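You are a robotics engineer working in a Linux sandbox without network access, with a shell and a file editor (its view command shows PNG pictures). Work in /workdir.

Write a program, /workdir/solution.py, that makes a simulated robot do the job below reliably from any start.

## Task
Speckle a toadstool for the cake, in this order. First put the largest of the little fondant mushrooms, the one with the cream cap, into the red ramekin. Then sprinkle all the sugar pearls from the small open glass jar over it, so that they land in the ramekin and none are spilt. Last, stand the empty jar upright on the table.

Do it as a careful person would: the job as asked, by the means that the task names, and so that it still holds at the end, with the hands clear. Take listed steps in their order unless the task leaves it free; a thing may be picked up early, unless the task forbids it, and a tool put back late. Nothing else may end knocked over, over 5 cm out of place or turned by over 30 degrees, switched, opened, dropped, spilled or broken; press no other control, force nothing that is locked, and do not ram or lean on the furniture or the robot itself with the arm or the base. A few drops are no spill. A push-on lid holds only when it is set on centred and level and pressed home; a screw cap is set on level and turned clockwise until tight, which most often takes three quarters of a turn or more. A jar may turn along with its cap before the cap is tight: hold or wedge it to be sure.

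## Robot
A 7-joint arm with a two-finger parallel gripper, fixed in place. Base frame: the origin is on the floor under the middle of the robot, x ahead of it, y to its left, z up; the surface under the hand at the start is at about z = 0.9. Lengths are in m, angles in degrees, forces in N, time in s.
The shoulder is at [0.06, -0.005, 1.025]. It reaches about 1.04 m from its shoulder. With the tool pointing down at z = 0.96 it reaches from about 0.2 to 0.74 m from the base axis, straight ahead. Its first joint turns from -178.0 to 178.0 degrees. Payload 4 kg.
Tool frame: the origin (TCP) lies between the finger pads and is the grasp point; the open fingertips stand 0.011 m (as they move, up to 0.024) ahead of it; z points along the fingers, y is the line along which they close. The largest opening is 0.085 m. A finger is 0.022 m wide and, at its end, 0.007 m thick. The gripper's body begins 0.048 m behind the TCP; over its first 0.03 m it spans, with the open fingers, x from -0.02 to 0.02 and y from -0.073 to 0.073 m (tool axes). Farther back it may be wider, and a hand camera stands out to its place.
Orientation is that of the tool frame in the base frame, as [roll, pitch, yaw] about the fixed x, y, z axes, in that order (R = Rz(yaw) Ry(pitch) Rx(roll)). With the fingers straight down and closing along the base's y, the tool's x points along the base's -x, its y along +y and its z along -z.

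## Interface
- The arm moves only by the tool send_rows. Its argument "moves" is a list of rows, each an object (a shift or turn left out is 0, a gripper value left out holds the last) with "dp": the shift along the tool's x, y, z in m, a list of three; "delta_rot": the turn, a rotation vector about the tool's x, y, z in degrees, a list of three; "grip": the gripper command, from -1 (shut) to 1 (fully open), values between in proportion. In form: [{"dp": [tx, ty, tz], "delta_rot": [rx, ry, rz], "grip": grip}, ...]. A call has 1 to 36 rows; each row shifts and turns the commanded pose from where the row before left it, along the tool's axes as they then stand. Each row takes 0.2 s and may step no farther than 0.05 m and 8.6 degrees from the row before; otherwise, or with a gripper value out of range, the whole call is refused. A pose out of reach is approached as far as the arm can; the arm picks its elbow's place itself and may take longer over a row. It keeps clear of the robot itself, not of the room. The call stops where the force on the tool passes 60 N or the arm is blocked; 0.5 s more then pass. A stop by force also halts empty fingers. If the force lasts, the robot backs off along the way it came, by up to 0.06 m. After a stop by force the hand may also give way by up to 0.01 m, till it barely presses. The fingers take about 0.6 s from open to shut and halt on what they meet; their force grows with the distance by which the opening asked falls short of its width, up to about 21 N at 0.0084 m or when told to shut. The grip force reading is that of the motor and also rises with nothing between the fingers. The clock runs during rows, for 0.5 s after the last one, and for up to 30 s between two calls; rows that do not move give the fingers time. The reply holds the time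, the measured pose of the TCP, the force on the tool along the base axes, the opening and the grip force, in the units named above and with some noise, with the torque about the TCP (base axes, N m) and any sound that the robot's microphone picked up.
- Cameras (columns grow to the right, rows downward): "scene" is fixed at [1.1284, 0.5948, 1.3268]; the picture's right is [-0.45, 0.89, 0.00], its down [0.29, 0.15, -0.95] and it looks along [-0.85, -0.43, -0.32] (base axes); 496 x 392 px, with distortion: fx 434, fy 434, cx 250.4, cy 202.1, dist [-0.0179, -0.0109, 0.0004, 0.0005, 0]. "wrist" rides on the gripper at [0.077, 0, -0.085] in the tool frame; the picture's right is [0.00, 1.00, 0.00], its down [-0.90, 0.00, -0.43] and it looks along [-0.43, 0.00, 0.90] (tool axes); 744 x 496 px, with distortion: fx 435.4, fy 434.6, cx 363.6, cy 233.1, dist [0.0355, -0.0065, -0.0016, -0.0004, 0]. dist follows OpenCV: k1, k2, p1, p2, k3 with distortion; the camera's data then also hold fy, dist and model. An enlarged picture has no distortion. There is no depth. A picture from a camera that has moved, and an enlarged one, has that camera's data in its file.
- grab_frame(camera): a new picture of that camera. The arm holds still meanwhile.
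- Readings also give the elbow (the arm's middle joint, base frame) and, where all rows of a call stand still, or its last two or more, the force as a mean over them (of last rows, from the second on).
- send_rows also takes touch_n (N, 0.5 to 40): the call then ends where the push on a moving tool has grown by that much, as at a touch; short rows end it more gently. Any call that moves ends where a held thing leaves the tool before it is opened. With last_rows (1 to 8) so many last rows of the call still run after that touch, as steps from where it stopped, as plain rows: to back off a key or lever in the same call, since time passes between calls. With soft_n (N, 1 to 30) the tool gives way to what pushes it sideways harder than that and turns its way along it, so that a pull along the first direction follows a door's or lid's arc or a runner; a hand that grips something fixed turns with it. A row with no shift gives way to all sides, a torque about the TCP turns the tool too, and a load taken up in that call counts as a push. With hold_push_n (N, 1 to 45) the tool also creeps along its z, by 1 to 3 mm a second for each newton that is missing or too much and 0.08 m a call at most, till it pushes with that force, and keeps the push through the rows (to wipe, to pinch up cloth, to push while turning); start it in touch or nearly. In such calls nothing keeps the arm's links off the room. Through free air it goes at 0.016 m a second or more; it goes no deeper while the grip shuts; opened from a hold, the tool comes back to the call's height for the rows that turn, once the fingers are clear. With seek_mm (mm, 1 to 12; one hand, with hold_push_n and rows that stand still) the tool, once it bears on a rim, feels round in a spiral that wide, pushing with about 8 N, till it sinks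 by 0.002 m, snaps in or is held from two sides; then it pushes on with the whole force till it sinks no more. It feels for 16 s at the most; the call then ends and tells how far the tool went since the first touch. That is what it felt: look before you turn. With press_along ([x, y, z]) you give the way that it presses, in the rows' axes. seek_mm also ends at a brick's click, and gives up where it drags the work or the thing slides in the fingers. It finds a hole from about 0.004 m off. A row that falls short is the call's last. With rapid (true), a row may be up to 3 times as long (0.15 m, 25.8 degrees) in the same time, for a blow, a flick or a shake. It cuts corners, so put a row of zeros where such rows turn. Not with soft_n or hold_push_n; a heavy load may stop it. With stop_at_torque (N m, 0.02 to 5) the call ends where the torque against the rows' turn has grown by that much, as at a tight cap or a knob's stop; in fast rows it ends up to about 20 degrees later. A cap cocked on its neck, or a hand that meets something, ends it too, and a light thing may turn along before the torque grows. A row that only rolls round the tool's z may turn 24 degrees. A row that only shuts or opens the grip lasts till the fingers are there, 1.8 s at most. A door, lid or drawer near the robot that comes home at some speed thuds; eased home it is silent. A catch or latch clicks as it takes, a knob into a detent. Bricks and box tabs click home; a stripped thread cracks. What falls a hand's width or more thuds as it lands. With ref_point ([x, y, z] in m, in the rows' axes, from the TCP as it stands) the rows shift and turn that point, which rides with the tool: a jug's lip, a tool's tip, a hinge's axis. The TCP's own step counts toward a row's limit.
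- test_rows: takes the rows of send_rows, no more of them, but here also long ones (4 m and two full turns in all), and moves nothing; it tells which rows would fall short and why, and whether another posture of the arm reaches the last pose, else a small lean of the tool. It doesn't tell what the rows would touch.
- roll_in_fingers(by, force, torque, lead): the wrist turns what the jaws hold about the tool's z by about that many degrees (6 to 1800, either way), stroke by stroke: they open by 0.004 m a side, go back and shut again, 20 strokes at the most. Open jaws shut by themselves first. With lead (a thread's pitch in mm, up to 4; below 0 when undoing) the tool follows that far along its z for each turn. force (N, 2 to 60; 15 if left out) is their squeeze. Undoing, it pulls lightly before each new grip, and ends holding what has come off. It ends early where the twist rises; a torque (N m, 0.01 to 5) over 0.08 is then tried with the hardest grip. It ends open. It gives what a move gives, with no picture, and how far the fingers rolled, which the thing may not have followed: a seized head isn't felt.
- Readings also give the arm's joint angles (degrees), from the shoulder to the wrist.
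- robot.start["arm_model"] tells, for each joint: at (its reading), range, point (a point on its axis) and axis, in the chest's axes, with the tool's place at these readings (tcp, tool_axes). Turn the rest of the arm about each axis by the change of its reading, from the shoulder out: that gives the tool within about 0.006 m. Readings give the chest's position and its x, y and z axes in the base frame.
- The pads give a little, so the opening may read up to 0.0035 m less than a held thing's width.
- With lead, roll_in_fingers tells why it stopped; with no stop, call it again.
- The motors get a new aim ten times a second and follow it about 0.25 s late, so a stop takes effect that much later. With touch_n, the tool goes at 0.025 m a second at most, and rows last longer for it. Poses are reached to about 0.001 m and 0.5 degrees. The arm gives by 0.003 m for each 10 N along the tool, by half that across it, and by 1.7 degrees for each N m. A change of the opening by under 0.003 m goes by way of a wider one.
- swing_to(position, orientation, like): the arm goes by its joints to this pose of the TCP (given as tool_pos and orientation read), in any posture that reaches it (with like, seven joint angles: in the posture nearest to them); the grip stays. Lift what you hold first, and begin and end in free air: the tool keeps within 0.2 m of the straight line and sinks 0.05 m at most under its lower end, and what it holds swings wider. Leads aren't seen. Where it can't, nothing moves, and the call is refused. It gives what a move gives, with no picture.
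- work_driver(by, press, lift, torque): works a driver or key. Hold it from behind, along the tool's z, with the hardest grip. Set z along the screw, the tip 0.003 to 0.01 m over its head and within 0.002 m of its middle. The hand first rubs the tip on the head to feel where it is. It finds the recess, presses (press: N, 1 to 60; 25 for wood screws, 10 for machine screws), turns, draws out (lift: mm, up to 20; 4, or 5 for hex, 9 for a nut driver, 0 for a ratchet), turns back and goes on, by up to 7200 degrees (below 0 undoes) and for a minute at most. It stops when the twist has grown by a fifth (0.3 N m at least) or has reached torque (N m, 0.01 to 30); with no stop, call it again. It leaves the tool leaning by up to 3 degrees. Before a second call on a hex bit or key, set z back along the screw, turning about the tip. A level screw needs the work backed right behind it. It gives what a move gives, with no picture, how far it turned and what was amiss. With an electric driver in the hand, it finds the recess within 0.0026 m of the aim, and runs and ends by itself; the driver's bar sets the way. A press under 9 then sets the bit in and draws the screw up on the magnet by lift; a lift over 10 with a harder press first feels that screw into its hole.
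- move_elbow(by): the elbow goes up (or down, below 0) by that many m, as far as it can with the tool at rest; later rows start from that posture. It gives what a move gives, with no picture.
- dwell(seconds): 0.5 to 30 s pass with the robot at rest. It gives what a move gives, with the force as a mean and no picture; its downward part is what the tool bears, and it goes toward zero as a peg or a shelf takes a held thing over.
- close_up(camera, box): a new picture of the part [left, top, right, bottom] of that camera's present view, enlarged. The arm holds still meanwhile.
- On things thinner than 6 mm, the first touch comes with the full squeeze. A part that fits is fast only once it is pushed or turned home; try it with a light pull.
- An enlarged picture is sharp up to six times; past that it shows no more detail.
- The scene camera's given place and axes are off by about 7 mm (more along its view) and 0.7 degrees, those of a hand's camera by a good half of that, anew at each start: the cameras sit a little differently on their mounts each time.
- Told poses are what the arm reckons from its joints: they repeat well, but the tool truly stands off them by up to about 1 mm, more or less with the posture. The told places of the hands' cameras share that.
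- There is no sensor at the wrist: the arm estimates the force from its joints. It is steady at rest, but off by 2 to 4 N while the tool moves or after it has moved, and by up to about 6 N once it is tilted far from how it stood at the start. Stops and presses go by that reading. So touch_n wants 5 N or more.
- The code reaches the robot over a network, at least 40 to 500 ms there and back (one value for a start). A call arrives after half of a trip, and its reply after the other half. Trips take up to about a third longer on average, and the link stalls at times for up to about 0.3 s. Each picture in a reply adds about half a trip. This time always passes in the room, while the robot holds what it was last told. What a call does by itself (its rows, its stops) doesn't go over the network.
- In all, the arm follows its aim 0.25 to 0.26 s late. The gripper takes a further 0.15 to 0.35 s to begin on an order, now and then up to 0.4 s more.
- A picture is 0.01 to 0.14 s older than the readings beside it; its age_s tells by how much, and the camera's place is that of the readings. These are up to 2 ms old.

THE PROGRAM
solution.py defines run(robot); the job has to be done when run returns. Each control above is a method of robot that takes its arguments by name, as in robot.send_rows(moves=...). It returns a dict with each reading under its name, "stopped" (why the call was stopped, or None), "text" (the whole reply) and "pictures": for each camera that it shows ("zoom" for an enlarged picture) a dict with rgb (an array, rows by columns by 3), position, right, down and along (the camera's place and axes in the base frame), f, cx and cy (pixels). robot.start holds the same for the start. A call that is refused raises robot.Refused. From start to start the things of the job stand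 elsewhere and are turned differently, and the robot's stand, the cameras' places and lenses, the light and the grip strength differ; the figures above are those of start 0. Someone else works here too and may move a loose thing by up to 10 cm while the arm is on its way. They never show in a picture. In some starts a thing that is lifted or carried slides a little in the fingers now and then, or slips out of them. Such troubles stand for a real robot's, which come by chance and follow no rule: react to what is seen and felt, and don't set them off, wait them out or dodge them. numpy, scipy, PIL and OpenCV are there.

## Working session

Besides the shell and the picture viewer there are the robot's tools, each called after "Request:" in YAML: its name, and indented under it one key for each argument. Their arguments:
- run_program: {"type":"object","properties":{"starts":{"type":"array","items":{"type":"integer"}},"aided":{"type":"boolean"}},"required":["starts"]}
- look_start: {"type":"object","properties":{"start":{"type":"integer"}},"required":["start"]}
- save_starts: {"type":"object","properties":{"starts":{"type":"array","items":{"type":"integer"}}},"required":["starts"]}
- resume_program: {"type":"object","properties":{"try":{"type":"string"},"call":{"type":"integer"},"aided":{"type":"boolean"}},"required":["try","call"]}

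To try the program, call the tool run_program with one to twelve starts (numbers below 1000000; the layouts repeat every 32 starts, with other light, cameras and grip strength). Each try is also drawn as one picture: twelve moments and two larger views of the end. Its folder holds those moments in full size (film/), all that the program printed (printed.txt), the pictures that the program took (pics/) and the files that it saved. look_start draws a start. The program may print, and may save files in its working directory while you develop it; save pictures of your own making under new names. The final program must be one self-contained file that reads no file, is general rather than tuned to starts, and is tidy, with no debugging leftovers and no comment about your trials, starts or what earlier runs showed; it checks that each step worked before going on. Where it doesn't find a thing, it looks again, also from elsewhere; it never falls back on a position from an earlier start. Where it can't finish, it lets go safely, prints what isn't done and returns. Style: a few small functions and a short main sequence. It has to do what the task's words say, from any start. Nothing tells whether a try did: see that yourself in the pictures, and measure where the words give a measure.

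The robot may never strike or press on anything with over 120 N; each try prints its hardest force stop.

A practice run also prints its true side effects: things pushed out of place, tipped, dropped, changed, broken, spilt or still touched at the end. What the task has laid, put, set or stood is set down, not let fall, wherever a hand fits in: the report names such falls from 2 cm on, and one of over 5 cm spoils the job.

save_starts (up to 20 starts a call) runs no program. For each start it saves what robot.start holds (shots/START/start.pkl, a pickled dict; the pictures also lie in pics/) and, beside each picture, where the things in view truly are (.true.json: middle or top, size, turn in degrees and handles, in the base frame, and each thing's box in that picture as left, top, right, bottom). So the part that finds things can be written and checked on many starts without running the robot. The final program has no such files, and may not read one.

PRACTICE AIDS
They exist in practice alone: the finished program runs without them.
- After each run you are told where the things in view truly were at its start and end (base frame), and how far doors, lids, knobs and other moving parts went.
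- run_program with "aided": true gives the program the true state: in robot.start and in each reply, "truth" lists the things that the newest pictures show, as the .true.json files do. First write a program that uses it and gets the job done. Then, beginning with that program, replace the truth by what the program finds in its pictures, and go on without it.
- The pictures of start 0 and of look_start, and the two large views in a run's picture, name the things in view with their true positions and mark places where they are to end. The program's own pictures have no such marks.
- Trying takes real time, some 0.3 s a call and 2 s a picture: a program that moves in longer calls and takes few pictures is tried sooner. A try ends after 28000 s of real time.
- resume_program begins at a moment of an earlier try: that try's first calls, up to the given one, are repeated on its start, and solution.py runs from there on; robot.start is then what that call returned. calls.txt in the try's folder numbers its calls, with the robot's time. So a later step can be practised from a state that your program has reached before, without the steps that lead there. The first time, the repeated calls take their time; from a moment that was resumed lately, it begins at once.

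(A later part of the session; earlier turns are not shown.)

```bash
cd /workdir; ls; cat main.py
```

```text
D.py
P.py
aided.py
h.py
harness.py
k.py
k2.py
lg.py
lib0.py
main.py
mk.sh
mo.py
mont.py
pics
runs
shots
solution.py
start0
t1.py
t10.py
t11.py
t12.py
t2.py
t3.py
t4.py
t5.py
t6.py
t7.py
t8.py
t9.py
tab.py
v
"""Put the cream mushroom in the ramekin, pour the sugar pearls over it, stand the empty jar down.

Everything is found with the wrist camera. A "spot" is the point on the table under a thing.
"""
import itertools
from collections import namedtuple

import cv2
import numpy as np
from scipy import ndimage, optimize, sparse
from scipy.spatial.transform import Rotation

TABLE = 0.9
UP = np.array([0.0, 0.0, 1.0])
SHOULDER = np.array([0.06, 0.0, TABLE])      # the first joint's axis, at table height
WORK_AREA = np.array([0.4, 0.0, TABLE]), 0.62  # middle and half width
LENS, LENS_DIP = np.array([0.077, 0.0, -0.085]), 25.5
FINGERTIP = 0.024                            # ahead of the TCP when nearly shut
RAMEKIN_RADIUS, RAMEKIN_HEIGHT, RAMEKIN_FLOOR = 0.045, 0.046, 0.008
JAR_RADIUS, JAR_HEIGHT, JAR_MOUTH, PEARL_LEVEL = 0.0295, 0.085, 0.025, 0.021
JAR_GRIP_HEIGHT, JAR_GRIP_DIP = 0.042, 30
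CARRY_HEIGHT = 0.018                         # a jar that slips from here stays between the pads
MAP_CELL = 0.003
# Tilt of the jar, and its lip's place: before the ramekin's middle and above the table.
POUR = np.array([[0, 0.070, 0.106], [30, 0.042, 0.098], [60, 0.020, 0.087], [90, 0.012, 0.066],
                 [110, 0.012, 0.060], [120, 0.012, 0.062], [132, 0.012, 0.072]])


class Trouble(Exception):
    """A step did not work out and has to be begun again."""


# ---------------------------------------------------------------- geometry

def unit(azimuth):
    return np.array([np.cos(np.radians(azimuth)), np.sin(np.radians(azimuth)), 0.0])


def bearing(point):
    return np.degrees(np.arctan2(point[1] - SHOULDER[1], point[0] - SHOULDER[0]))


def apart(a, b=SHOULDER):
    """Level distance, by default from the shoulder."""
    return np.linalg.norm((a - b)[..., :2], axis=-1)


def turned(axis, degrees):
    return Rotation.from_rotvec(axis * degrees, degrees=True).as_matrix()


def hand(azimuth, dip):
    """Tool axes with the fingers toward the azimuth, dipped below level, and the camera on top."""
    return turned(UP, azimuth) @ turned(unit(90), 90 + dip) @ np.diag([-1.0, -1.0, 1.0])


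def camera_pose(eye, dip):
    axes = hand(bearing(eye), dip - LENS_DIP)
    return eye - axes @ LENS, axes


def lathe(*profile):
    """Points on a body of revolution, from (radius, height) pairs."""
    return np.array([r * unit(a) + z * UP for r, z in profile for a in range(0, 360, 6)])


def grid(middle, half, cell):
    steps = np.arange(-round(half / cell), round(half / cell) + 1) * cell
    return middle + np.stack(np.broadcast_arrays(steps[None, :], steps[:, None], 0.0), axis=-1)


def rows_through(poses, step, turn):
    rows = []
    for (start, axes), (end, end_axes) in zip(poses, poses[1:]):
        twist = Rotation.from_matrix(axes.T @ end_axes).as_rotvec(degrees=True)
        count = int(np.ceil(max(1, np.linalg.norm(end - start) / step, np.linalg.norm(twist) / turn)))
        for i in range(count):
            shift = (axes @ turned(twist, i / count)).T @ (end - start)
            rows.append({"dp": (shift / count).tolist(), "delta_rot": (twist / count).tolist()})
    return rows


# ---------------------------------------------------------------- pictures

def blur(image, sigma):
    return cv2.GaussianBlur(image, (0, 0), sigma)


class Camera:
    """What is learnt about the wrist camera: its offset on the mount and the table's tints in it."""

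    def __init__(self):
        self.mount, self.table_tints = np.zeros(6), np.zeros(3)

    def calibrate(self, views):
        """Make rays to the same mark meet, and meet on the table."""
        self.table_tints += np.median(np.vstack([v.tints()[v.clear][::20] for v in views]), axis=0)
        pairs = [shared_marks(a, b) for a, b in itertools.combinations(views, 2)
                 if apart(a.pose[0], b.pose[0]) < 0.3]

        def misfit(mount):
            self.mount = mount
            prior = np.repeat(mount * [0.1, 0.1, 0.1, 0.05, 0.05, 0.05], 30)
            return np.concatenate([prior] + [ray_misfit(*pair) for pair in pairs if pair])

        for scale in (0.002, 0.0005):
            self.mount = optimize.least_squares(misfit, self.mount, loss="cauchy", f_scale=scale,
                                                x_scale=0.003).x


class View:
    """An undistorted wrist picture; `clear` is the part that the fingers do not hide."""

    def __init__(self, picture, camera, opening):
        self.camera = camera
        self.told = (np.array(picture["position"]),
                     np.column_stack([picture[k] for k in ("right", "down", "along")]))
        self.f = np.array([picture["f"], picture.get("fy", picture["f"])])
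        self.c = np.array([picture["cx"], picture["cy"]])
        matrix = np.array([[self.f[0], 0, self.c[0]], [0, self.f[1], self.c[1]], [0, 0, 1]])
        rgb = cv2.undistort(picture["rgb"], matrix, np.array(picture.get("dist", [0.0] * 5)))
        self.logs = np.log(rgb + np.float32(8))
        self.grey = self.logs.mean(axis=2)
        x, y = np.meshgrid(*[(np.arange(rgb.shape[1 - i]) - self.c[i]) / self.f[i] for i in (0, 1)])
        inside = ndimage.minimum_filter(rgb.any(axis=2), 11, mode="constant")
        self.clear = inside & ((y < 0.09) | ((abs(x) < 0.3) & (opening > 0.08)))

    @property
    def pose(self):
        (eye, axes), mount = self.told, self.camera.mount
        return eye + axes @ mount[:3], axes @ Rotation.from_rotvec(mount[3:]).as_matrix()

    def pixels(self, points):
        eye, axes = self.pose
        local = (points - eye) @ axes
        return np.float32(local[..., :2] / np.maximum(local[..., 2:], 1e-3) * self.f + self.c)

    def rays(self, pixels):
        return np.c_[(pixels - self.c) / self.f, np.ones(len(pixels))] @ self.pose[1].T

    def sample(self, image, points):
        return cv2.remap(np.float32(image), self.pixels(points), None, cv2.INTER_LINEAR)

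    def tints(self):
        """How much redder, yellower and warmer than the table each pixel is."""
        weights = np.float32([[1, -1.5, 0.5], [-1.5, 2.5, -1], [1, 0, -1]])
        return blur(self.logs, 1) @ weights.T - np.float32(self.camera.table_tints)


def shared_marks(a, b):
    """Pixels of the same patches of table in two views, or None."""
    points = grid(np.r_[(a.pose[0] + b.pose[0])[:2] / 2, TABLE], 0.25, 0.001)
    both = ndimage.minimum_filter(a.sample(a.clear, points) * b.sample(b.clear, points), 31, mode="constant")
    start = np.float32(np.argwhere(both[::14, ::14] > 0.9)[:, ::-1] * 14)
    if len(start) < 20:
        return None
    grains = []
    for view in (a, b):
        grey = view.sample(view.grey, points)
        detail = blur(grey, 1) - blur(grey, 4)
        grains.append(np.uint8(np.clip(128 + 40 * detail / np.sqrt(blur(detail ** 2, 5) + 4e-6), 0, 255)))
    there = cv2.calcOpticalFlowPyrLK(*grains, start, None, winSize=(31, 31), maxLevel=2)[0]
    back, _, error = cv2.calcOpticalFlowPyrLK(*grains[::-1], there, None, winSize=(31, 31), maxLevel=2)
    good = (np.linalg.norm(back - start, axis=1) < 0.3) & (error[:, 0] < 22)
    return a, b, *[view.pixels(points[0, 0] + 0.001 * np.pad(cells[good], [(0, 0), (0, 1)]))
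                   for view, cells in ((a, start), (b, there))]


def ray_misfit(a, b, pixels_a, pixels_b):
    """The gaps between paired rays, and their weighted heights above the table where they cross."""
    ray_a, ray_b, base = a.rays(pixels_a), b.rays(pixels_b), b.pose[0] - a.pose[0]
    normal = np.cross(ray_a, ray_b)
    size = np.linalg.norm(normal, axis=1)
    depth = np.sum(np.cross(base, ray_b) * normal, axis=1) / size ** 2
    return np.r_[normal @ base / size, 0.4 * (a.pose[0][2] + depth * ray_a[:, 2] - TABLE)]


def overlay(views, images, points):
    """The mean of the images at these points over the views that see them, and how many do."""
    total = sum(v.sample(np.dstack([image * v.clear, v.clear]), points) for v, image in zip(views, images))
    return total[..., 0] / np.maximum(total[..., 1], 1), total[..., 1]


# ---------------------------------------------------------------- finding things

def not_red(view):
    return -np.interp(view.tints()[..., 0], [0.05, 0.25], [0, 1])


def cream(view):
    _, yellow, warm = np.moveaxis(view.tints(), 2, 0)
    return np.interp(yellow, [0.015, 0.055], [0, 1]) * np.interp(warm, [-0.3, -0.2, 0.1, 0.2], [0, 1, 1, 0])


def speckle(view):
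    """Grey, with pearl-sized detail in every direction."""
    eye, axes = view.pose
    per_mm = 0.001 * view.f[0] * max(-axes[2, 2], 0.5) / (eye[2] - TABLE - PEARL_LEVEL)
    gy, gx = np.gradient(blur(view.grey, 0.6 * per_mm) - blur(view.grey, 2 * per_mm))
    xx, xy, yy = (blur(product, 2 * per_mm) for product in (gx * gx, gx * gy, gy * gy))
    weakest = np.sqrt(np.maximum(xx + yy - np.hypot(xx - yy, 2 * xy), 0)) * per_mm
    return np.interp(weakest, [0.009, 0.024], [0, 1]) * np.interp(view.tints()[..., 2], [-0.11, -0.05], [1, 0])


def lying_mushroom():
    """Cap and stem of the large mushroom as it rests on its side, the cap toward +x."""
    cap = lathe(*[(0.0148 * np.cos(a), 0.0095 + 0.006 * np.sin(a)) for a in np.radians(range(-75, 76, 25))])
    stem = lathe((0.005, -0.0175), (0.005, 0.0095))
    return [part @ turned(unit(90), 69).T + 0.0105 * UP for part in (cap, stem)]


# A thing shows as its feature inside its outline (to the depth `inner`) but not around it (`outer`).
Thing = namedtuple("Thing", "name feature parts height inner outer yaws")
MUSHROOM = Thing("the mushroom", cream, lying_mushroom(), 0.012, 1, 0.004, range(0, 360, 15))
RAMEKIN = Thing("the ramekin", not_red, [lathe((0.0422, 0.045))], 0.045, 0.004, 0.003, [0])
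PEARLS = Thing("the jar of pearls", speckle, [lathe((0.025, 0.005), (0.025, 0.022))], 0.016, 1, 0.012, [0])


def template(thing, yaw, sight, cell):
    """The thing's outline as seen along `sight`, as a filter for a level map at its height."""
    half = int((max(abs(part[:, :2]).max() for part in thing.parts) + 0.022) / cell)
    inside = np.zeros((2 * half + 1, 2 * half + 1), np.uint8)
    for part in thing.parts:
        points = part @ turned(UP, yaw).T
        flat = (points - (points[:, 2:] - thing.height) * sight / sight[2])[:, :2] / cell + half
        cv2.fillConvexPoly(inside, cv2.convexHull(np.int32(flat * 16)), 1, shift=4)
    plus = (inside == 1) & (ndimage.distance_transform_edt(inside) * cell <= thing.inner)
    minus = (inside == 0) & (ndimage.distance_transform_edt(1 - inside) * cell <= thing.outer)
    return np.float32(plus / plus.sum() - minus / minus.sum())


def locate(thing, views, spot, within, least, skip=()):
    """The thing's spot and yaw, searched coarsely and then finely; it must score at least `least`."""
    images, yaws = [thing.feature(v) for v in views], thing.yaws
    for half, cell in ((within, 0.0015), (0.004, 0.0005)):
        points = grid(spot + thing.height * UP, half + 0.06, cell)
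        weights = [v.sample(v.clear, points[::20, ::20]).mean() + 1e-6 for v in views]
        sight = points.mean(axis=(0, 1)) - np.average([v.pose[0] for v in views], axis=0, weights=weights)
        shown = overlay(views, images, points)[0]
        scores = np.array([cv2.filter2D(shown, -1, template(thing, yaw, sight, cell)) for yaw in yaws])
        scores *= np.all([apart(points, spot) <= half] + [apart(points, s) > 0.02 for s in skip], axis=0)
        best, row, column = np.unravel_index(scores.argmax(), scores.shape)
        spot, yaw = points[row, column] - thing.height * UP, yaws[best]
        yaws = yaw + np.arange(-12, 13, 3) if len(yaws) > 1 else yaws
    if scores.max() < least:
        raise Trouble(f"{thing.name} is not to be seen")
    return spot, yaw


def jar_stands(view, spot):
    """Whether the edge of a level mouth shows at the jar's height above the spot."""
    gy, gx = np.gradient(blur(view.grey, 1.2))
    edges = (gx + 1j * gy) ** 2 / (gx ** 2 + gy ** 2 + 0.004 ** 2)
    rims = grid(spot, 0.012, 0.0005).reshape(-1, 1, 3) + lathe((JAR_MOUTH, JAR_HEIGHT))
    along = np.angle(np.gradient(view.pixels(rims) @ [1, 1j], axis=1))
    seen = view.sample(blur(edges.real, 2), rims) + 1j * view.sample(blur(edges.imag, 2), rims)
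    return -np.real(seen * np.exp(-2j * along)).mean(axis=1).min() > 0.25


def pearl_share(view, middle, radius):
    """How much of a level disc shows pearls."""
    points = grid(middle, radius, 0.001)
    return view.sample(speckle(view), points)[apart(points, middle) <= radius].mean()


# ---------------------------------------------------------------- the way across the table

def widened(image, radius):
    size = 2 * round(radius / MAP_CELL) + 1
    return cv2.dilate(np.float32(image), cv2.getStructuringElement(cv2.MORPH_ELLIPSE, (size, size)))


class Ground:
    """A map of how high the clutter may stand, and of where there is room on the bare table."""

    def __init__(self, views, jar, ramekin):
        self.points = grid((jar + ramekin) / 2, apart(jar, ramekin) / 2 + 0.2, MAP_CELL)
        window = cv2.getStructuringElement(cv2.MORPH_ELLIPSE, (7, 7))
        shades = [blur(v.logs, 1.3) @ np.float32([[0.33, 0.33, 0.33], [1.5, 0, -1.5]]).T for v in views]
        edges = [cv2.morphologyEx(s, cv2.MORPH_GRADIENT, window).max(axis=2) > 0.1 for s in shades]
        self.height = np.zeros(self.points.shape[:2], np.float32)
        for level in np.arange(0, 0.05, 0.003):  # space is empty where the views see plain table through it
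            share, count = overlay(views, edges, self.points + level * UP)
            self.height[(share > 0.78) | (count < 1)] = level
        self.height = cv2.medianBlur(self.height, 3)
        self.height[(apart(self.points, jar) < 0.05) | (apart(self.points, ramekin) < 0.065)] = 0
        warmth = overlay(views, [v.tints()[..., 2] for v in views], self.points)[0]
        self.bare = widened((abs(warmth) > 0.1) | (self.height > 0.004), JAR_RADIUS + 0.008) == 0

    def cell(self, spot):
        return int(apart(self.points, spot).argmin())

    def route(self, start, goal, ramekin):
        """Places for the jar's base, a finger's width apart, along the way that lets it stay lowest."""
        height = np.maximum(self.height, RAMEKIN_HEIGHT * (apart(self.points, ramekin) < RAMEKIN_RADIUS))
        below = widened(height, JAR_RADIUS + 0.007)
        cells = cheapest_path(1 + blur(below, 2) / 0.02, self.cell(start), self.cell(goal))
        spots = ndimage.uniform_filter1d(self.points.reshape(-1, 3)[cells], 5, axis=0, mode="nearest")
        lift = np.maximum(below.flat[cells] + 0.012, CARRY_HEIGHT)
        steps = np.arange(len(cells))
        lift = (lift - 0.005 * np.maximum(abs(steps - steps[:, None]) - 2, 0)).max(axis=1)
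        spots[0], spots[-1] = start, goal
        return list((spots + lift[:, None] * UP)[np.r_[steps[:-1:3], -1]])

    def way_back(self, way):
< truncated lines 339-354 >
...   return path


# ---------------------------------------------------------------- the arm

class Arm:
    def __init__(self, robot):
        self.robot, self.now, self.camera = robot, robot.start, Camera()

    @property
    def pose(self):
        return (np.array(self.now["tool_pos"]),
                Rotation.from_euler("xyz", self.now["orientation"], degrees=True).as_matrix())

    def go(self, *poses, step=0.04, turn=8, **options):
        """Move through the poses; tell why the arm stopped early, if it did."""
        rows = rows_through([self.pose, *poses], step, turn)
        for first in range(0, len(rows), 36):
            self.now = self.robot.send_rows(moves=rows[first:first + 36], **options)
            if self.now["stopped"]:
                return self.now["stopped"]
        return None

    def reach(self, *poses, **options):
        """Move through the poses and insist on arriving."""
        stopped = self.go(*poses, **options)
        if stopped or np.linalg.norm(self.pose[0] - poses[-1][0]) > 0.008:
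            raise Trouble(stopped or "the arm does not reach that far")

    def swing(self, pose, like):
        angles = Rotation.from_matrix(pose[1]).as_euler("xyz", degrees=True)
        try:
            self.now = self.robot.swing_to(position=pose[0].tolist(), orientation=angles.tolist(),
                                           like=[float(angle) for angle in like])
        except self.robot.Refused:
            self.go(pose)

    def grip(self, width):
        self.now = self.robot.send_rows(moves=[{"grip": float(np.clip(2 * width / 0.085 - 1, -1, 1))}])
        return self.now["opening"]

    def back_off(self, distance):
        position, axes = self.pose
        self.go((position - distance * axes[:, 2], axes), step=0.02)

    def rise(self):
        """Get well above everything on the table."""
        position, axes = self.pose
        if position[2] < TABLE + 0.2:
            inward = SHOULDER + min(apart(position), 0.6) * unit(bearing(position))
            self.go((position + 0.04 * UP, axes), (inward + 0.25 * UP, axes))

    def look(self):
        picture = self.robot.grab_frame(camera="wrist")["pictures"]["wrist"]
        return View(picture, self.camera, self.now["opening"])

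    def look_from(self, eye, dip):
        self.rise()
        self.swing(camera_pose(eye, dip), [bearing(eye), 10, 0, 90, 0, 60, 0])
        return self.look()

    def survey(self, rings, attempt):
        """Pictures from arcs above the table; later attempts sweep wider, from other places."""
        spread, views = 45 + 10 * min(attempt, 3), []
        for ring, radius in enumerate(np.linspace(0.25, 0.63, rings)):
            count = round(1.8 + radius * spread / 10)
            for azimuth in np.linspace(spread, -spread, count)[::(-1) ** ring]:
                eye = SHOULDER + radius * unit(azimuth) + 0.38 * UP
                dip = np.interp(radius, [0.25, 0.5, 0.63], [98, 92, 78])
                if views:
                    self.go(camera_pose(eye, dip), step=0.048)
                views.append(self.look() if views else self.look_from(eye, dip))
        return views


def close_in(arm, thing, found, stand_off, least):
    """Go to the pose `stand_off(spot, yaw)` and look, until the thing is where it was expected."""
    for _ in range(4):
        arm.reach(stand_off(*found), step=0.03)
        expected, found = found[0], locate(thing, [arm.look()], found[0], 0.12, least)
        if apart(found[0], expected) < 0.006:
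            return found
    raise Trouble(f"{thing.name} does not stay in one place")


# ---------------------------------------------------------------- the mushroom

def stem_grasp(spot, yaw, above=0.0):
    """The pose, fingers down, that pinches the stem well clear of the cap."""
    heading = yaw if unit(yaw) @ unit(bearing(spot)) > 0 else yaw + 180
    return spot - 0.014 * unit(yaw) + (FINGERTIP + 0.003 + above) * UP, hand(heading, 90)


def pick_mushroom(arm, spot, yaw):
    """Pinch it lightly, since fondant dents, and lift it. Gives its points in the tool frame."""
    arm.grip(0.026)
    arm.reach(stem_grasp(spot, yaw, 0.025), step=0.02)
    arm.reach(stem_grasp(spot, yaw), step=0.005, touch_n=7)
    position, axes = arm.pose
    arm.grip(0.0077)
    arm.reach(stem_grasp(spot, yaw, 0.08), step=0.015)
    if not 0.0083 < arm.now["opening"] < 0.014:
        raise Trouble("the mushroom is not in the fingers")
    return (np.vstack(MUSHROOM.parts) @ turned(UP, yaw).T + spot - position) @ axes


def in_ramekin(held, ramekin, back=0.0):
    """The pose that has the held points just above the ramekin's floor, the fingers clear of its rim."""
    axes = hand(bearing(ramekin), np.interp(apart(ramekin), [0.6, 0.8], [90, 65]))
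    points = np.vstack([held, [[0.011, 0, FINGERTIP], [-0.011, 0, FINGERTIP], [0, 0, -0.03]]]) @ axes.T
    middle = (points.min(axis=0) + points.max(axis=0)) / 2
    offset = np.r_[-middle[:2], RAMEKIN_FLOOR + 0.003 - points[:, 2].min()]
    return ramekin + offset - back * axes[:, 2], axes


def place_mushroom(arm, held, ramekin):
    """Lay it in the ramekin and see that it lies there."""
    def over(spot, _):
        return in_ramekin(held, spot, 0.085)

    try:
        ramekin, _ = close_in(arm, RAMEKIN, (ramekin, 0), over, 0.3)
    except Trouble:
        if arm.now["opening"] < 0.0083:
            raise
        ramekin, _ = close_in(arm, RAMEKIN, locate(RAMEKIN, arm.survey(4, 1), *WORK_AREA, 0.25), over, 0.3)
    arm.reach(in_ramekin(held, ramekin), step=0.01)
    arm.grip(0.02)
    arm.back_off(0.085)
    locate(MUSHROOM, [arm.look()], ramekin + RAMEKIN_FLOOR * UP, 0.03, 0.4)


def put_mushroom_in(arm, attempt, lookalikes):
    views = arm.survey(3 + min(attempt, 1), attempt)
    if attempt == 0:
        arm.camera.calibrate(views)
    ramekin, _ = locate(RAMEKIN, views, *WORK_AREA, 0.25)
    found = locate(MUSHROOM, views, *WORK_AREA, 0.4, lookalikes[-2:])
    if apart(found[0], ramekin) < 0.035:
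        return
    lookalikes.append(found[0])
    spot, yaw = close_in(arm, MUSHROOM, found, lambda *at: stem_grasp(*at, 0.07), 0.7)
    lookalikes.pop()
    held = pick_mushroom(arm, spot, yaw)
    try:
        place_mushroom(arm, held, ramekin)
    except Trouble:
        if 0.0083 < arm.now["opening"] < 0.014:
            arm.back_off(0.06)
            arm.go(stem_grasp(spot, yaw, 0.08))
            arm.go(stem_grasp(spot, yaw), step=0.01, touch_n=7)
        raise


# ---------------------------------------------------------------- the jar

class Jar:
    """The jar as the hand takes it: from the right (side 1) or left (-1), round its middle."""

    def __init__(self, arm, side):
        self.arm, self.side, self.slid = arm, side, np.zeros(3)

    def heading(self, base):
        return bearing(base) + self.side * np.interp(apart(base), [0.2, 0.5, 0.8], [105, 80, 45])

    def pose(self, base, heading=None, tilt=np.eye(3), back=0.0):
        """The tool's pose for a place of the jar's base; `slid` is the base's shift in the tool frame."""
        axes = tilt @ hand(self.heading(base) if heading is None else heading, JAR_GRIP_DIP)
        return base + JAR_GRIP_HEIGHT * tilt @ UP - axes @ (self.slid + back * UP), axes

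    def held(self):
        return 0.05 < self.arm.now["opening"] < 0.064

    def approach(self, spot):
        """Swing the hand round beside the jar, the elbow high, and look."""
        position, axes = self.pose(spot + 0.08 * UP, back=0.14)
        wrist, side = position - 0.3 * axes[:, 2], self.side
        self.arm.swing((position, axes), [bearing(wrist) - 15 * side, 45, -25 * side, 100, -30 * side, 80, 140 * side])
        return close_in(self.arm, PEARLS, (spot, 0), lambda at, _: self.pose(at + 0.08 * UP, back=0.14), 0.5)[0]

    def grasp(self, spot):
        """Take the jar and keep a picture of how the pearls sit in the hand. Gives its spot."""
        self.slid = np.zeros(3)
        spot, _ = close_in(self.arm, PEARLS, (spot, 0), lambda at, _: self.pose(at, back=0.085), 0.5)
        self.arm.reach(self.pose(spot), step=0.015)
        self.arm.grip(0)
        if not self.held():
            raise Trouble("the jar is not in the fingers")
        self.first = self.arm.look(), spot + PEARL_LEVEL * UP, self.arm.pose[1]
        return spot

    def sits_well(self, view):
        """Measure the slide in the fingers by the pearls' pattern; False if it is large or unknown."""
        first, pearls, axes = self.first
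        pattern = first.sample(first.grey, grid(pearls, 0.015, 0.0003))
        fits = []
        for sunk in np.arange(-0.002, 0.0165, 0.001):
            points = grid(pearls - sunk * UP, 0.027, 0.0003)
            scores = cv2.matchTemplate(first.sample(view.grey, points), pattern, cv2.TM_CCOEFF_NORMED)
            row, column = np.add(np.unravel_index(scores.argmax(), scores.shape), len(pattern) // 2)
            fits.append((scores.max(), points[row, column] - pearls))
        score, shift = max(fits, key=lambda fit: fit[0])
        if score < 0.5 or np.linalg.norm(shift) > 0.011:
            return False
        self.slid = shift @ axes * [1, 0, 1]
        return True

    def set_down(self):
        """Lower the jar until it touches, let go and draw back. Gives its spot."""
        position, axes = self.arm.pose
        if self.held():
            self.arm.go((np.r_[position[:2], TABLE + JAR_GRIP_HEIGHT - 0.01], axes), step=0.003, touch_n=6)
        self.arm.grip(0.085)
        self.arm.back_off(0.085)
        return np.r_[(position + axes @ self.slid)[:2], TABLE]

    def pour_azimuth(self, ramekin):
        return bearing(ramekin) + 108 * self.side

    def beside(self, ramekin):
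        """The spot from which the pour begins."""
        return ramekin - (POUR[0, 1] + JAR_MOUTH) * unit(self.pour_azimuth(ramekin))

    def pour_pose(self, ramekin, angle):
        """The jar tipped forward by the angle; far out, the hand twists to stay within reach."""
        azimuth = self.pour_azimuth(ramekin)
        twist = self.side * np.interp(apart(ramekin), [0.5, 0.65, 0.75, 0.83], [0, 15, 30, 45])
        heading = np.interp(angle, [0, 60], [self.heading(self.beside(ramekin)), azimuth - twist])
        before, above = (np.interp(angle, POUR[:, 0], POUR[:, i]) for i in (1, 2))
        tilt = turned(unit(azimuth + 90), angle)
        lip = ramekin - before * unit(azimuth) + above * UP
        return self.pose(lip - tilt @ (JAR_MOUTH * unit(azimuth) + JAR_HEIGHT * UP), heading, tilt)

    def tilt(self):
        upright = hand(0, JAR_GRIP_DIP).T @ UP
        return np.degrees(np.arccos(np.clip((self.arm.pose[1] @ upright)[2], -1, 1)))


def check_ramekin(view, ramekin):
    """Its fresh spot; Trouble if it has been moved."""
    spot, _ = locate(RAMEKIN, [view], ramekin, 0.03, 0.2)
    if apart(spot, ramekin) > 0.012:
        raise Trouble("the ramekin has been moved")
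    return spot


def carry(arm, jar, way, ramekin, passed):
    """Carry the jar in short stages and look after each. False if it slips in the fingers."""
    for stage in [way[:1]] + [way[i:i + 4] for i in range(1, len(way), 4)]:
        arm.reach(*[jar.pose(base) for base in stage], step=0.014, turn=4)
        passed.extend(stage)
        view = arm.look()
        if not jar.sits_well(view):
            return False
        if view.sample(view.clear, ramekin + RAMEKIN.parts[0][None]).mean() > 0.7:
            check_ramekin(view, ramekin)
    return True


def pour(arm, jar, ramekin, steepest):
    """Tip the jar slowly with its lip low over the ramekin, and bring it upright again."""
    try:
        arm.reach(*[jar.pour_pose(ramekin, angle) for angle in (0, 30, 60)], step=0.015, turn=5)
        ramekin = check_ramekin(arm.look(), ramekin)
        arm.reach(*[jar.pour_pose(ramekin, angle) for angle in (75, 90)], step=0.01, turn=4)
        arm.reach(*[jar.pour_pose(ramekin, angle) for angle in (100, 110, 120, steepest)], step=0.01, turn=1.2)
        arm.robot.dwell(seconds=1.0)
    finally:
        arm.go(*[jar.pour_pose(ramekin, angle) for angle in (120, 110, 90, 60, 30, 0) if angle < jar.tilt() + 1],
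               step=0.02, turn=7)


def empty_jar(arm, jar, ramekin, back):
    """Pour, then look into the jar over the bare table at the end of the way back."""
    for steepest in (126, 132, 132):
        pour(arm, jar, ramekin, steepest)
        arm.reach(*[jar.pose(base) for base in back], step=0.02, turn=5)
        if pearl_share(arm.look(), back[-1] + 0.005 * UP, JAR_MOUTH) < 0.01:
            return
        arm.reach(*[jar.pose(base) for base in back[::-1]], step=0.02, turn=5)
    raise Trouble("some pearls stay in the jar")


def sprinkle_pearls(arm, attempt):
    """Fetch the jar, empty it over the ramekin and stand it down. Gives both their spots."""
    views = arm.survey(5, attempt)
    ramekin, _ = locate(RAMEKIN, views, *WORK_AREA, 0.25)
    spot, _ = locate(PEARLS, views, *WORK_AREA, 0.5, [ramekin])
    ground = Ground(views, spot, ramekin)
    jar = Jar(arm, 1 if bearing(spot) < bearing(ramekin) + 15 else -1)
    spot, passed = jar.approach(spot), []
    try:
        for _ in range(8):
            way = ground.route(jar.grasp(spot), jar.beside(ramekin), ramekin)
            if carry(arm, jar, way, ramekin, passed):
                break
            spot = jar.set_down()
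        else:
            raise Trouble("the jar keeps slipping")
        empty_jar(arm, jar, ramekin, ground.way_back(passed))
    except Trouble:
        if jar.held() and passed:
            arm.go(*[jar.pose(base) for base in ground.way_back(passed)], step=0.015, turn=4)
        jar.set_down()
        raise
    return ramekin, jar.set_down()


def check_result(arm, ramekin, jar_spot):
    """Look at the jar and into the ramekin, which also takes the hand clear of both."""
    stands = jar_stands(arm.look(), jar_spot)
    view = arm.look_from(ramekin - 0.1 * unit(bearing(ramekin)) + 0.32 * UP, 78)
    if not stands:
        print("Not confirmed: the empty jar standing upright.")
    if pearl_share(view, ramekin + 0.015 * UP, 0.03) < 0.2:
        print("Not confirmed: the pearls lying in the ramekin.")


def persist(arm, step, *arguments):
    """Do a step, beginning again from a new look round if it goes wrong."""
    for attempt in range(5):
        try:
            return step(arm, attempt, *arguments)
        except Trouble as trouble:
            print(f"Attempt {attempt + 1}: {trouble}")
            if arm.now["opening"] < 0.02:
                arm.grip(0.026)
            if arm.pose[0][2] < TABLE + 0.07:
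                arm.back_off(0.08)
            arm.rise()
            arm.grip(0.085)
    raise Trouble


def run(robot):
    arm = Arm(robot)
    undone = "the mushroom is not in the ramekin and the pearls are not poured"
    try:
        persist(arm, put_mushroom_in, [])
        undone = "the pearls are not all poured"
        arm.grip(0.085)
        check_result(arm, *persist(arm, sprinkle_pearls))
    except Trouble:
        print(f"Not done: {undone}.")
```

```bash
cd /workdir; cat harness.py; cat mk.sh; cat mo.py; ls runs/012_start3; cat runs/012_start3/printed.txt
```

```text
# ======== development harness
import time as _time
_f=open('trace.txt','w')
def _p(*a): print(*a,file=_f,flush=True)
_N={'fondant mushroom':'M','ramekin':'K','open jar of sugar pearls':'J'}; _T={}
def _note(r):
    for t in r.get('truth') or []:
        if t['name'] not in _N or t['size'][0]<0.033: continue
        n=_N[t['name']]; o=_T.get(n)
        if o is None or np.linalg.norm(np.subtract(o['centre'],t['centre']))>0.0009: _p('     TRUE',n,t['centre'],t['yaw'],t['tilt'])
        _T[n]=t
class _R:
    def __init__(s,r): s.r=r; s.start=r.start; s.Refused=r.Refused; s.n=0; _note(r.start)
    def __getattr__(s,k):
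        def f(**kw):
            try: r=getattr(s.r,k)(**kw)
            except s.Refused as e: _p('REFUSED',k,e); raise
            s.n+=1
            if 'tool_pos' in r: _p(s.n,k[:5],len(kw.get('moves',[])),r['t'],r['tool_pos'],np.round(r['joint angles']).astype(int).tolist(),'op',r['opening'],r['grip_force'],r['ft_force'],(r['stopped'] or '')[:70],*[l[:150] for l in r['text'].splitlines() if 'sound' in l or 'reach' in l or 'heard' in l or 'thud' in l])
            else: _p(s.n,'look')
            _note(r); return r
        return f
def _spy(fn,name,show):
    def g(*a,**k):
        try: r=fn(*a,**k)
        except Trouble as e:
            tb=e.__traceback__.tb_next; _p('  >',name,'TROUBLE',e,show(a,None,tb.tb_frame.f_locals) if name=='locate' else ''); raise
        return r
    return g
import sys as _sys
def _prof(frame,event,arg):
    if event!='return': return
    n=frame.f_code.co_name
    if n not in _SHOW or frame.f_globals is not globals(): return
    try: _p('  >',n,_SHOW[n](frame.f_locals,arg))
    except Exception as e: _p('  >',n,'?',repr(e)[:60])
def _err(L):
    t=_T.get({'the mushroom':'M','the ramekin':'K'}.get(L['thing'].name,'J'))
    return ' err '+str(np.round((L['spot']-t['centre'])[:2]*1000,1)) if t else ''
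def _rel(L):
    if 'J' not in _T: return ''
    p,R=L['self'].arm.pose; d=np.array(_T['J']['centre'])-p; h=R[:,2]*[1,1,0]; h/=np.linalg.norm(h)
    return f" true rel {d@h*1000:.0f} {d[2]*1000:.0f} tilt {_T['J']['tilt']}"
_SHOW={'locate':lambda L,r:f"{L['thing'].name} n{len(L['views'])} score {L['scores'].max():.2f} {np.round(L['spot'],4)} yaw {L['yaw']}"+_err(L),
 'sits_well':lambda L,r:f"{r} ncc {L['score']:.2f} shift {np.round(L['shift']*1000,1)}"+_rel(L),
 'pearl_share':lambda L,r:f"{r:.4f}",
 'jar_stands':lambda L,r:f"{r} {-np.real(L['seen']*np.exp(-2j*L['along'])).mean(axis=1).min():.2f}",
 'calibrate':lambda L,r:f"{np.round(L['self'].mount[:3]*1000,1)} {np.round(np.degrees(L['self'].mount[3:]),2)} tints {np.round(L['self'].table_tints,2)}",
 'route':lambda L,r:(_save(L,r),' '.join(str(int((b[2]-TABLE)*1000)) for b in r))[1],
 'way_back':lambda L,r:f"{len(r)} to {np.round(r[-1],3)}"}
def _save(L,r):
    g=L['self']; im=cv2.applyColorMap(np.uint8(L['height']/0.06*255),cv2.COLORMAP_JET); im[L['height']==0]=90; im[g.bare&(L['height']==0)]=150
    for b in r: im.reshape(-1,3)[g.cell(b)]=255
    cv2.imwrite('route.png',im)
_run=run
def run(robot):
    t=_time.process_time(); _sys.setprofile(_prof)
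    try: _run(_R(robot))
    finally: _sys.setprofile(None); _p('cpu',_time.process_time()-t)
cd /workdir; cat main.py harness.py > solution.py
import sys,cv2,numpy as np
# mo.py out cols width files...
out,cols,w=sys.argv[1],int(sys.argv[2]),int(sys.argv[3]); fs=sys.argv[4:]
ims=[]
for f in fs:
    a=cv2.imread(f); h=int(w*2/3)
    s=min(w/a.shape[1],h/a.shape[0]); a=cv2.resize(a,None,fx=s,fy=s,interpolation=cv2.INTER_AREA if s<1 else cv2.INTER_CUBIC)
    b=np.zeros((h,w,3),np.uint8); b[:a.shape[0],:a.shape[1]]=a[:h,:w]
    cv2.putText(b,'/'.join(f.split('/')[-3::2]).replace('.png',''),(3,14),0,0.45,(0,255,255),1); ims.append(b)
while len(ims)%cols: ims.append(ims[0]*0)
cv2.imwrite(out,np.vstack([np.hstack(ims[i:i+cols]) for i in range(0,len(ims),cols)]))
calls.txt
film
film.png
pics
printed.txt
route.png
solution.py
trace.txt
Attempt 1: some pearls stay in the jar
Attempt 2: the jar of pearls is not to be seen
Attempt 3: the jar of pearls is not to be seen
Attempt 4: the jar of pearls is not to be seen
Attempt 5: the jar of pearls is not to be seen
Not done: the pearls are not all poured.
```

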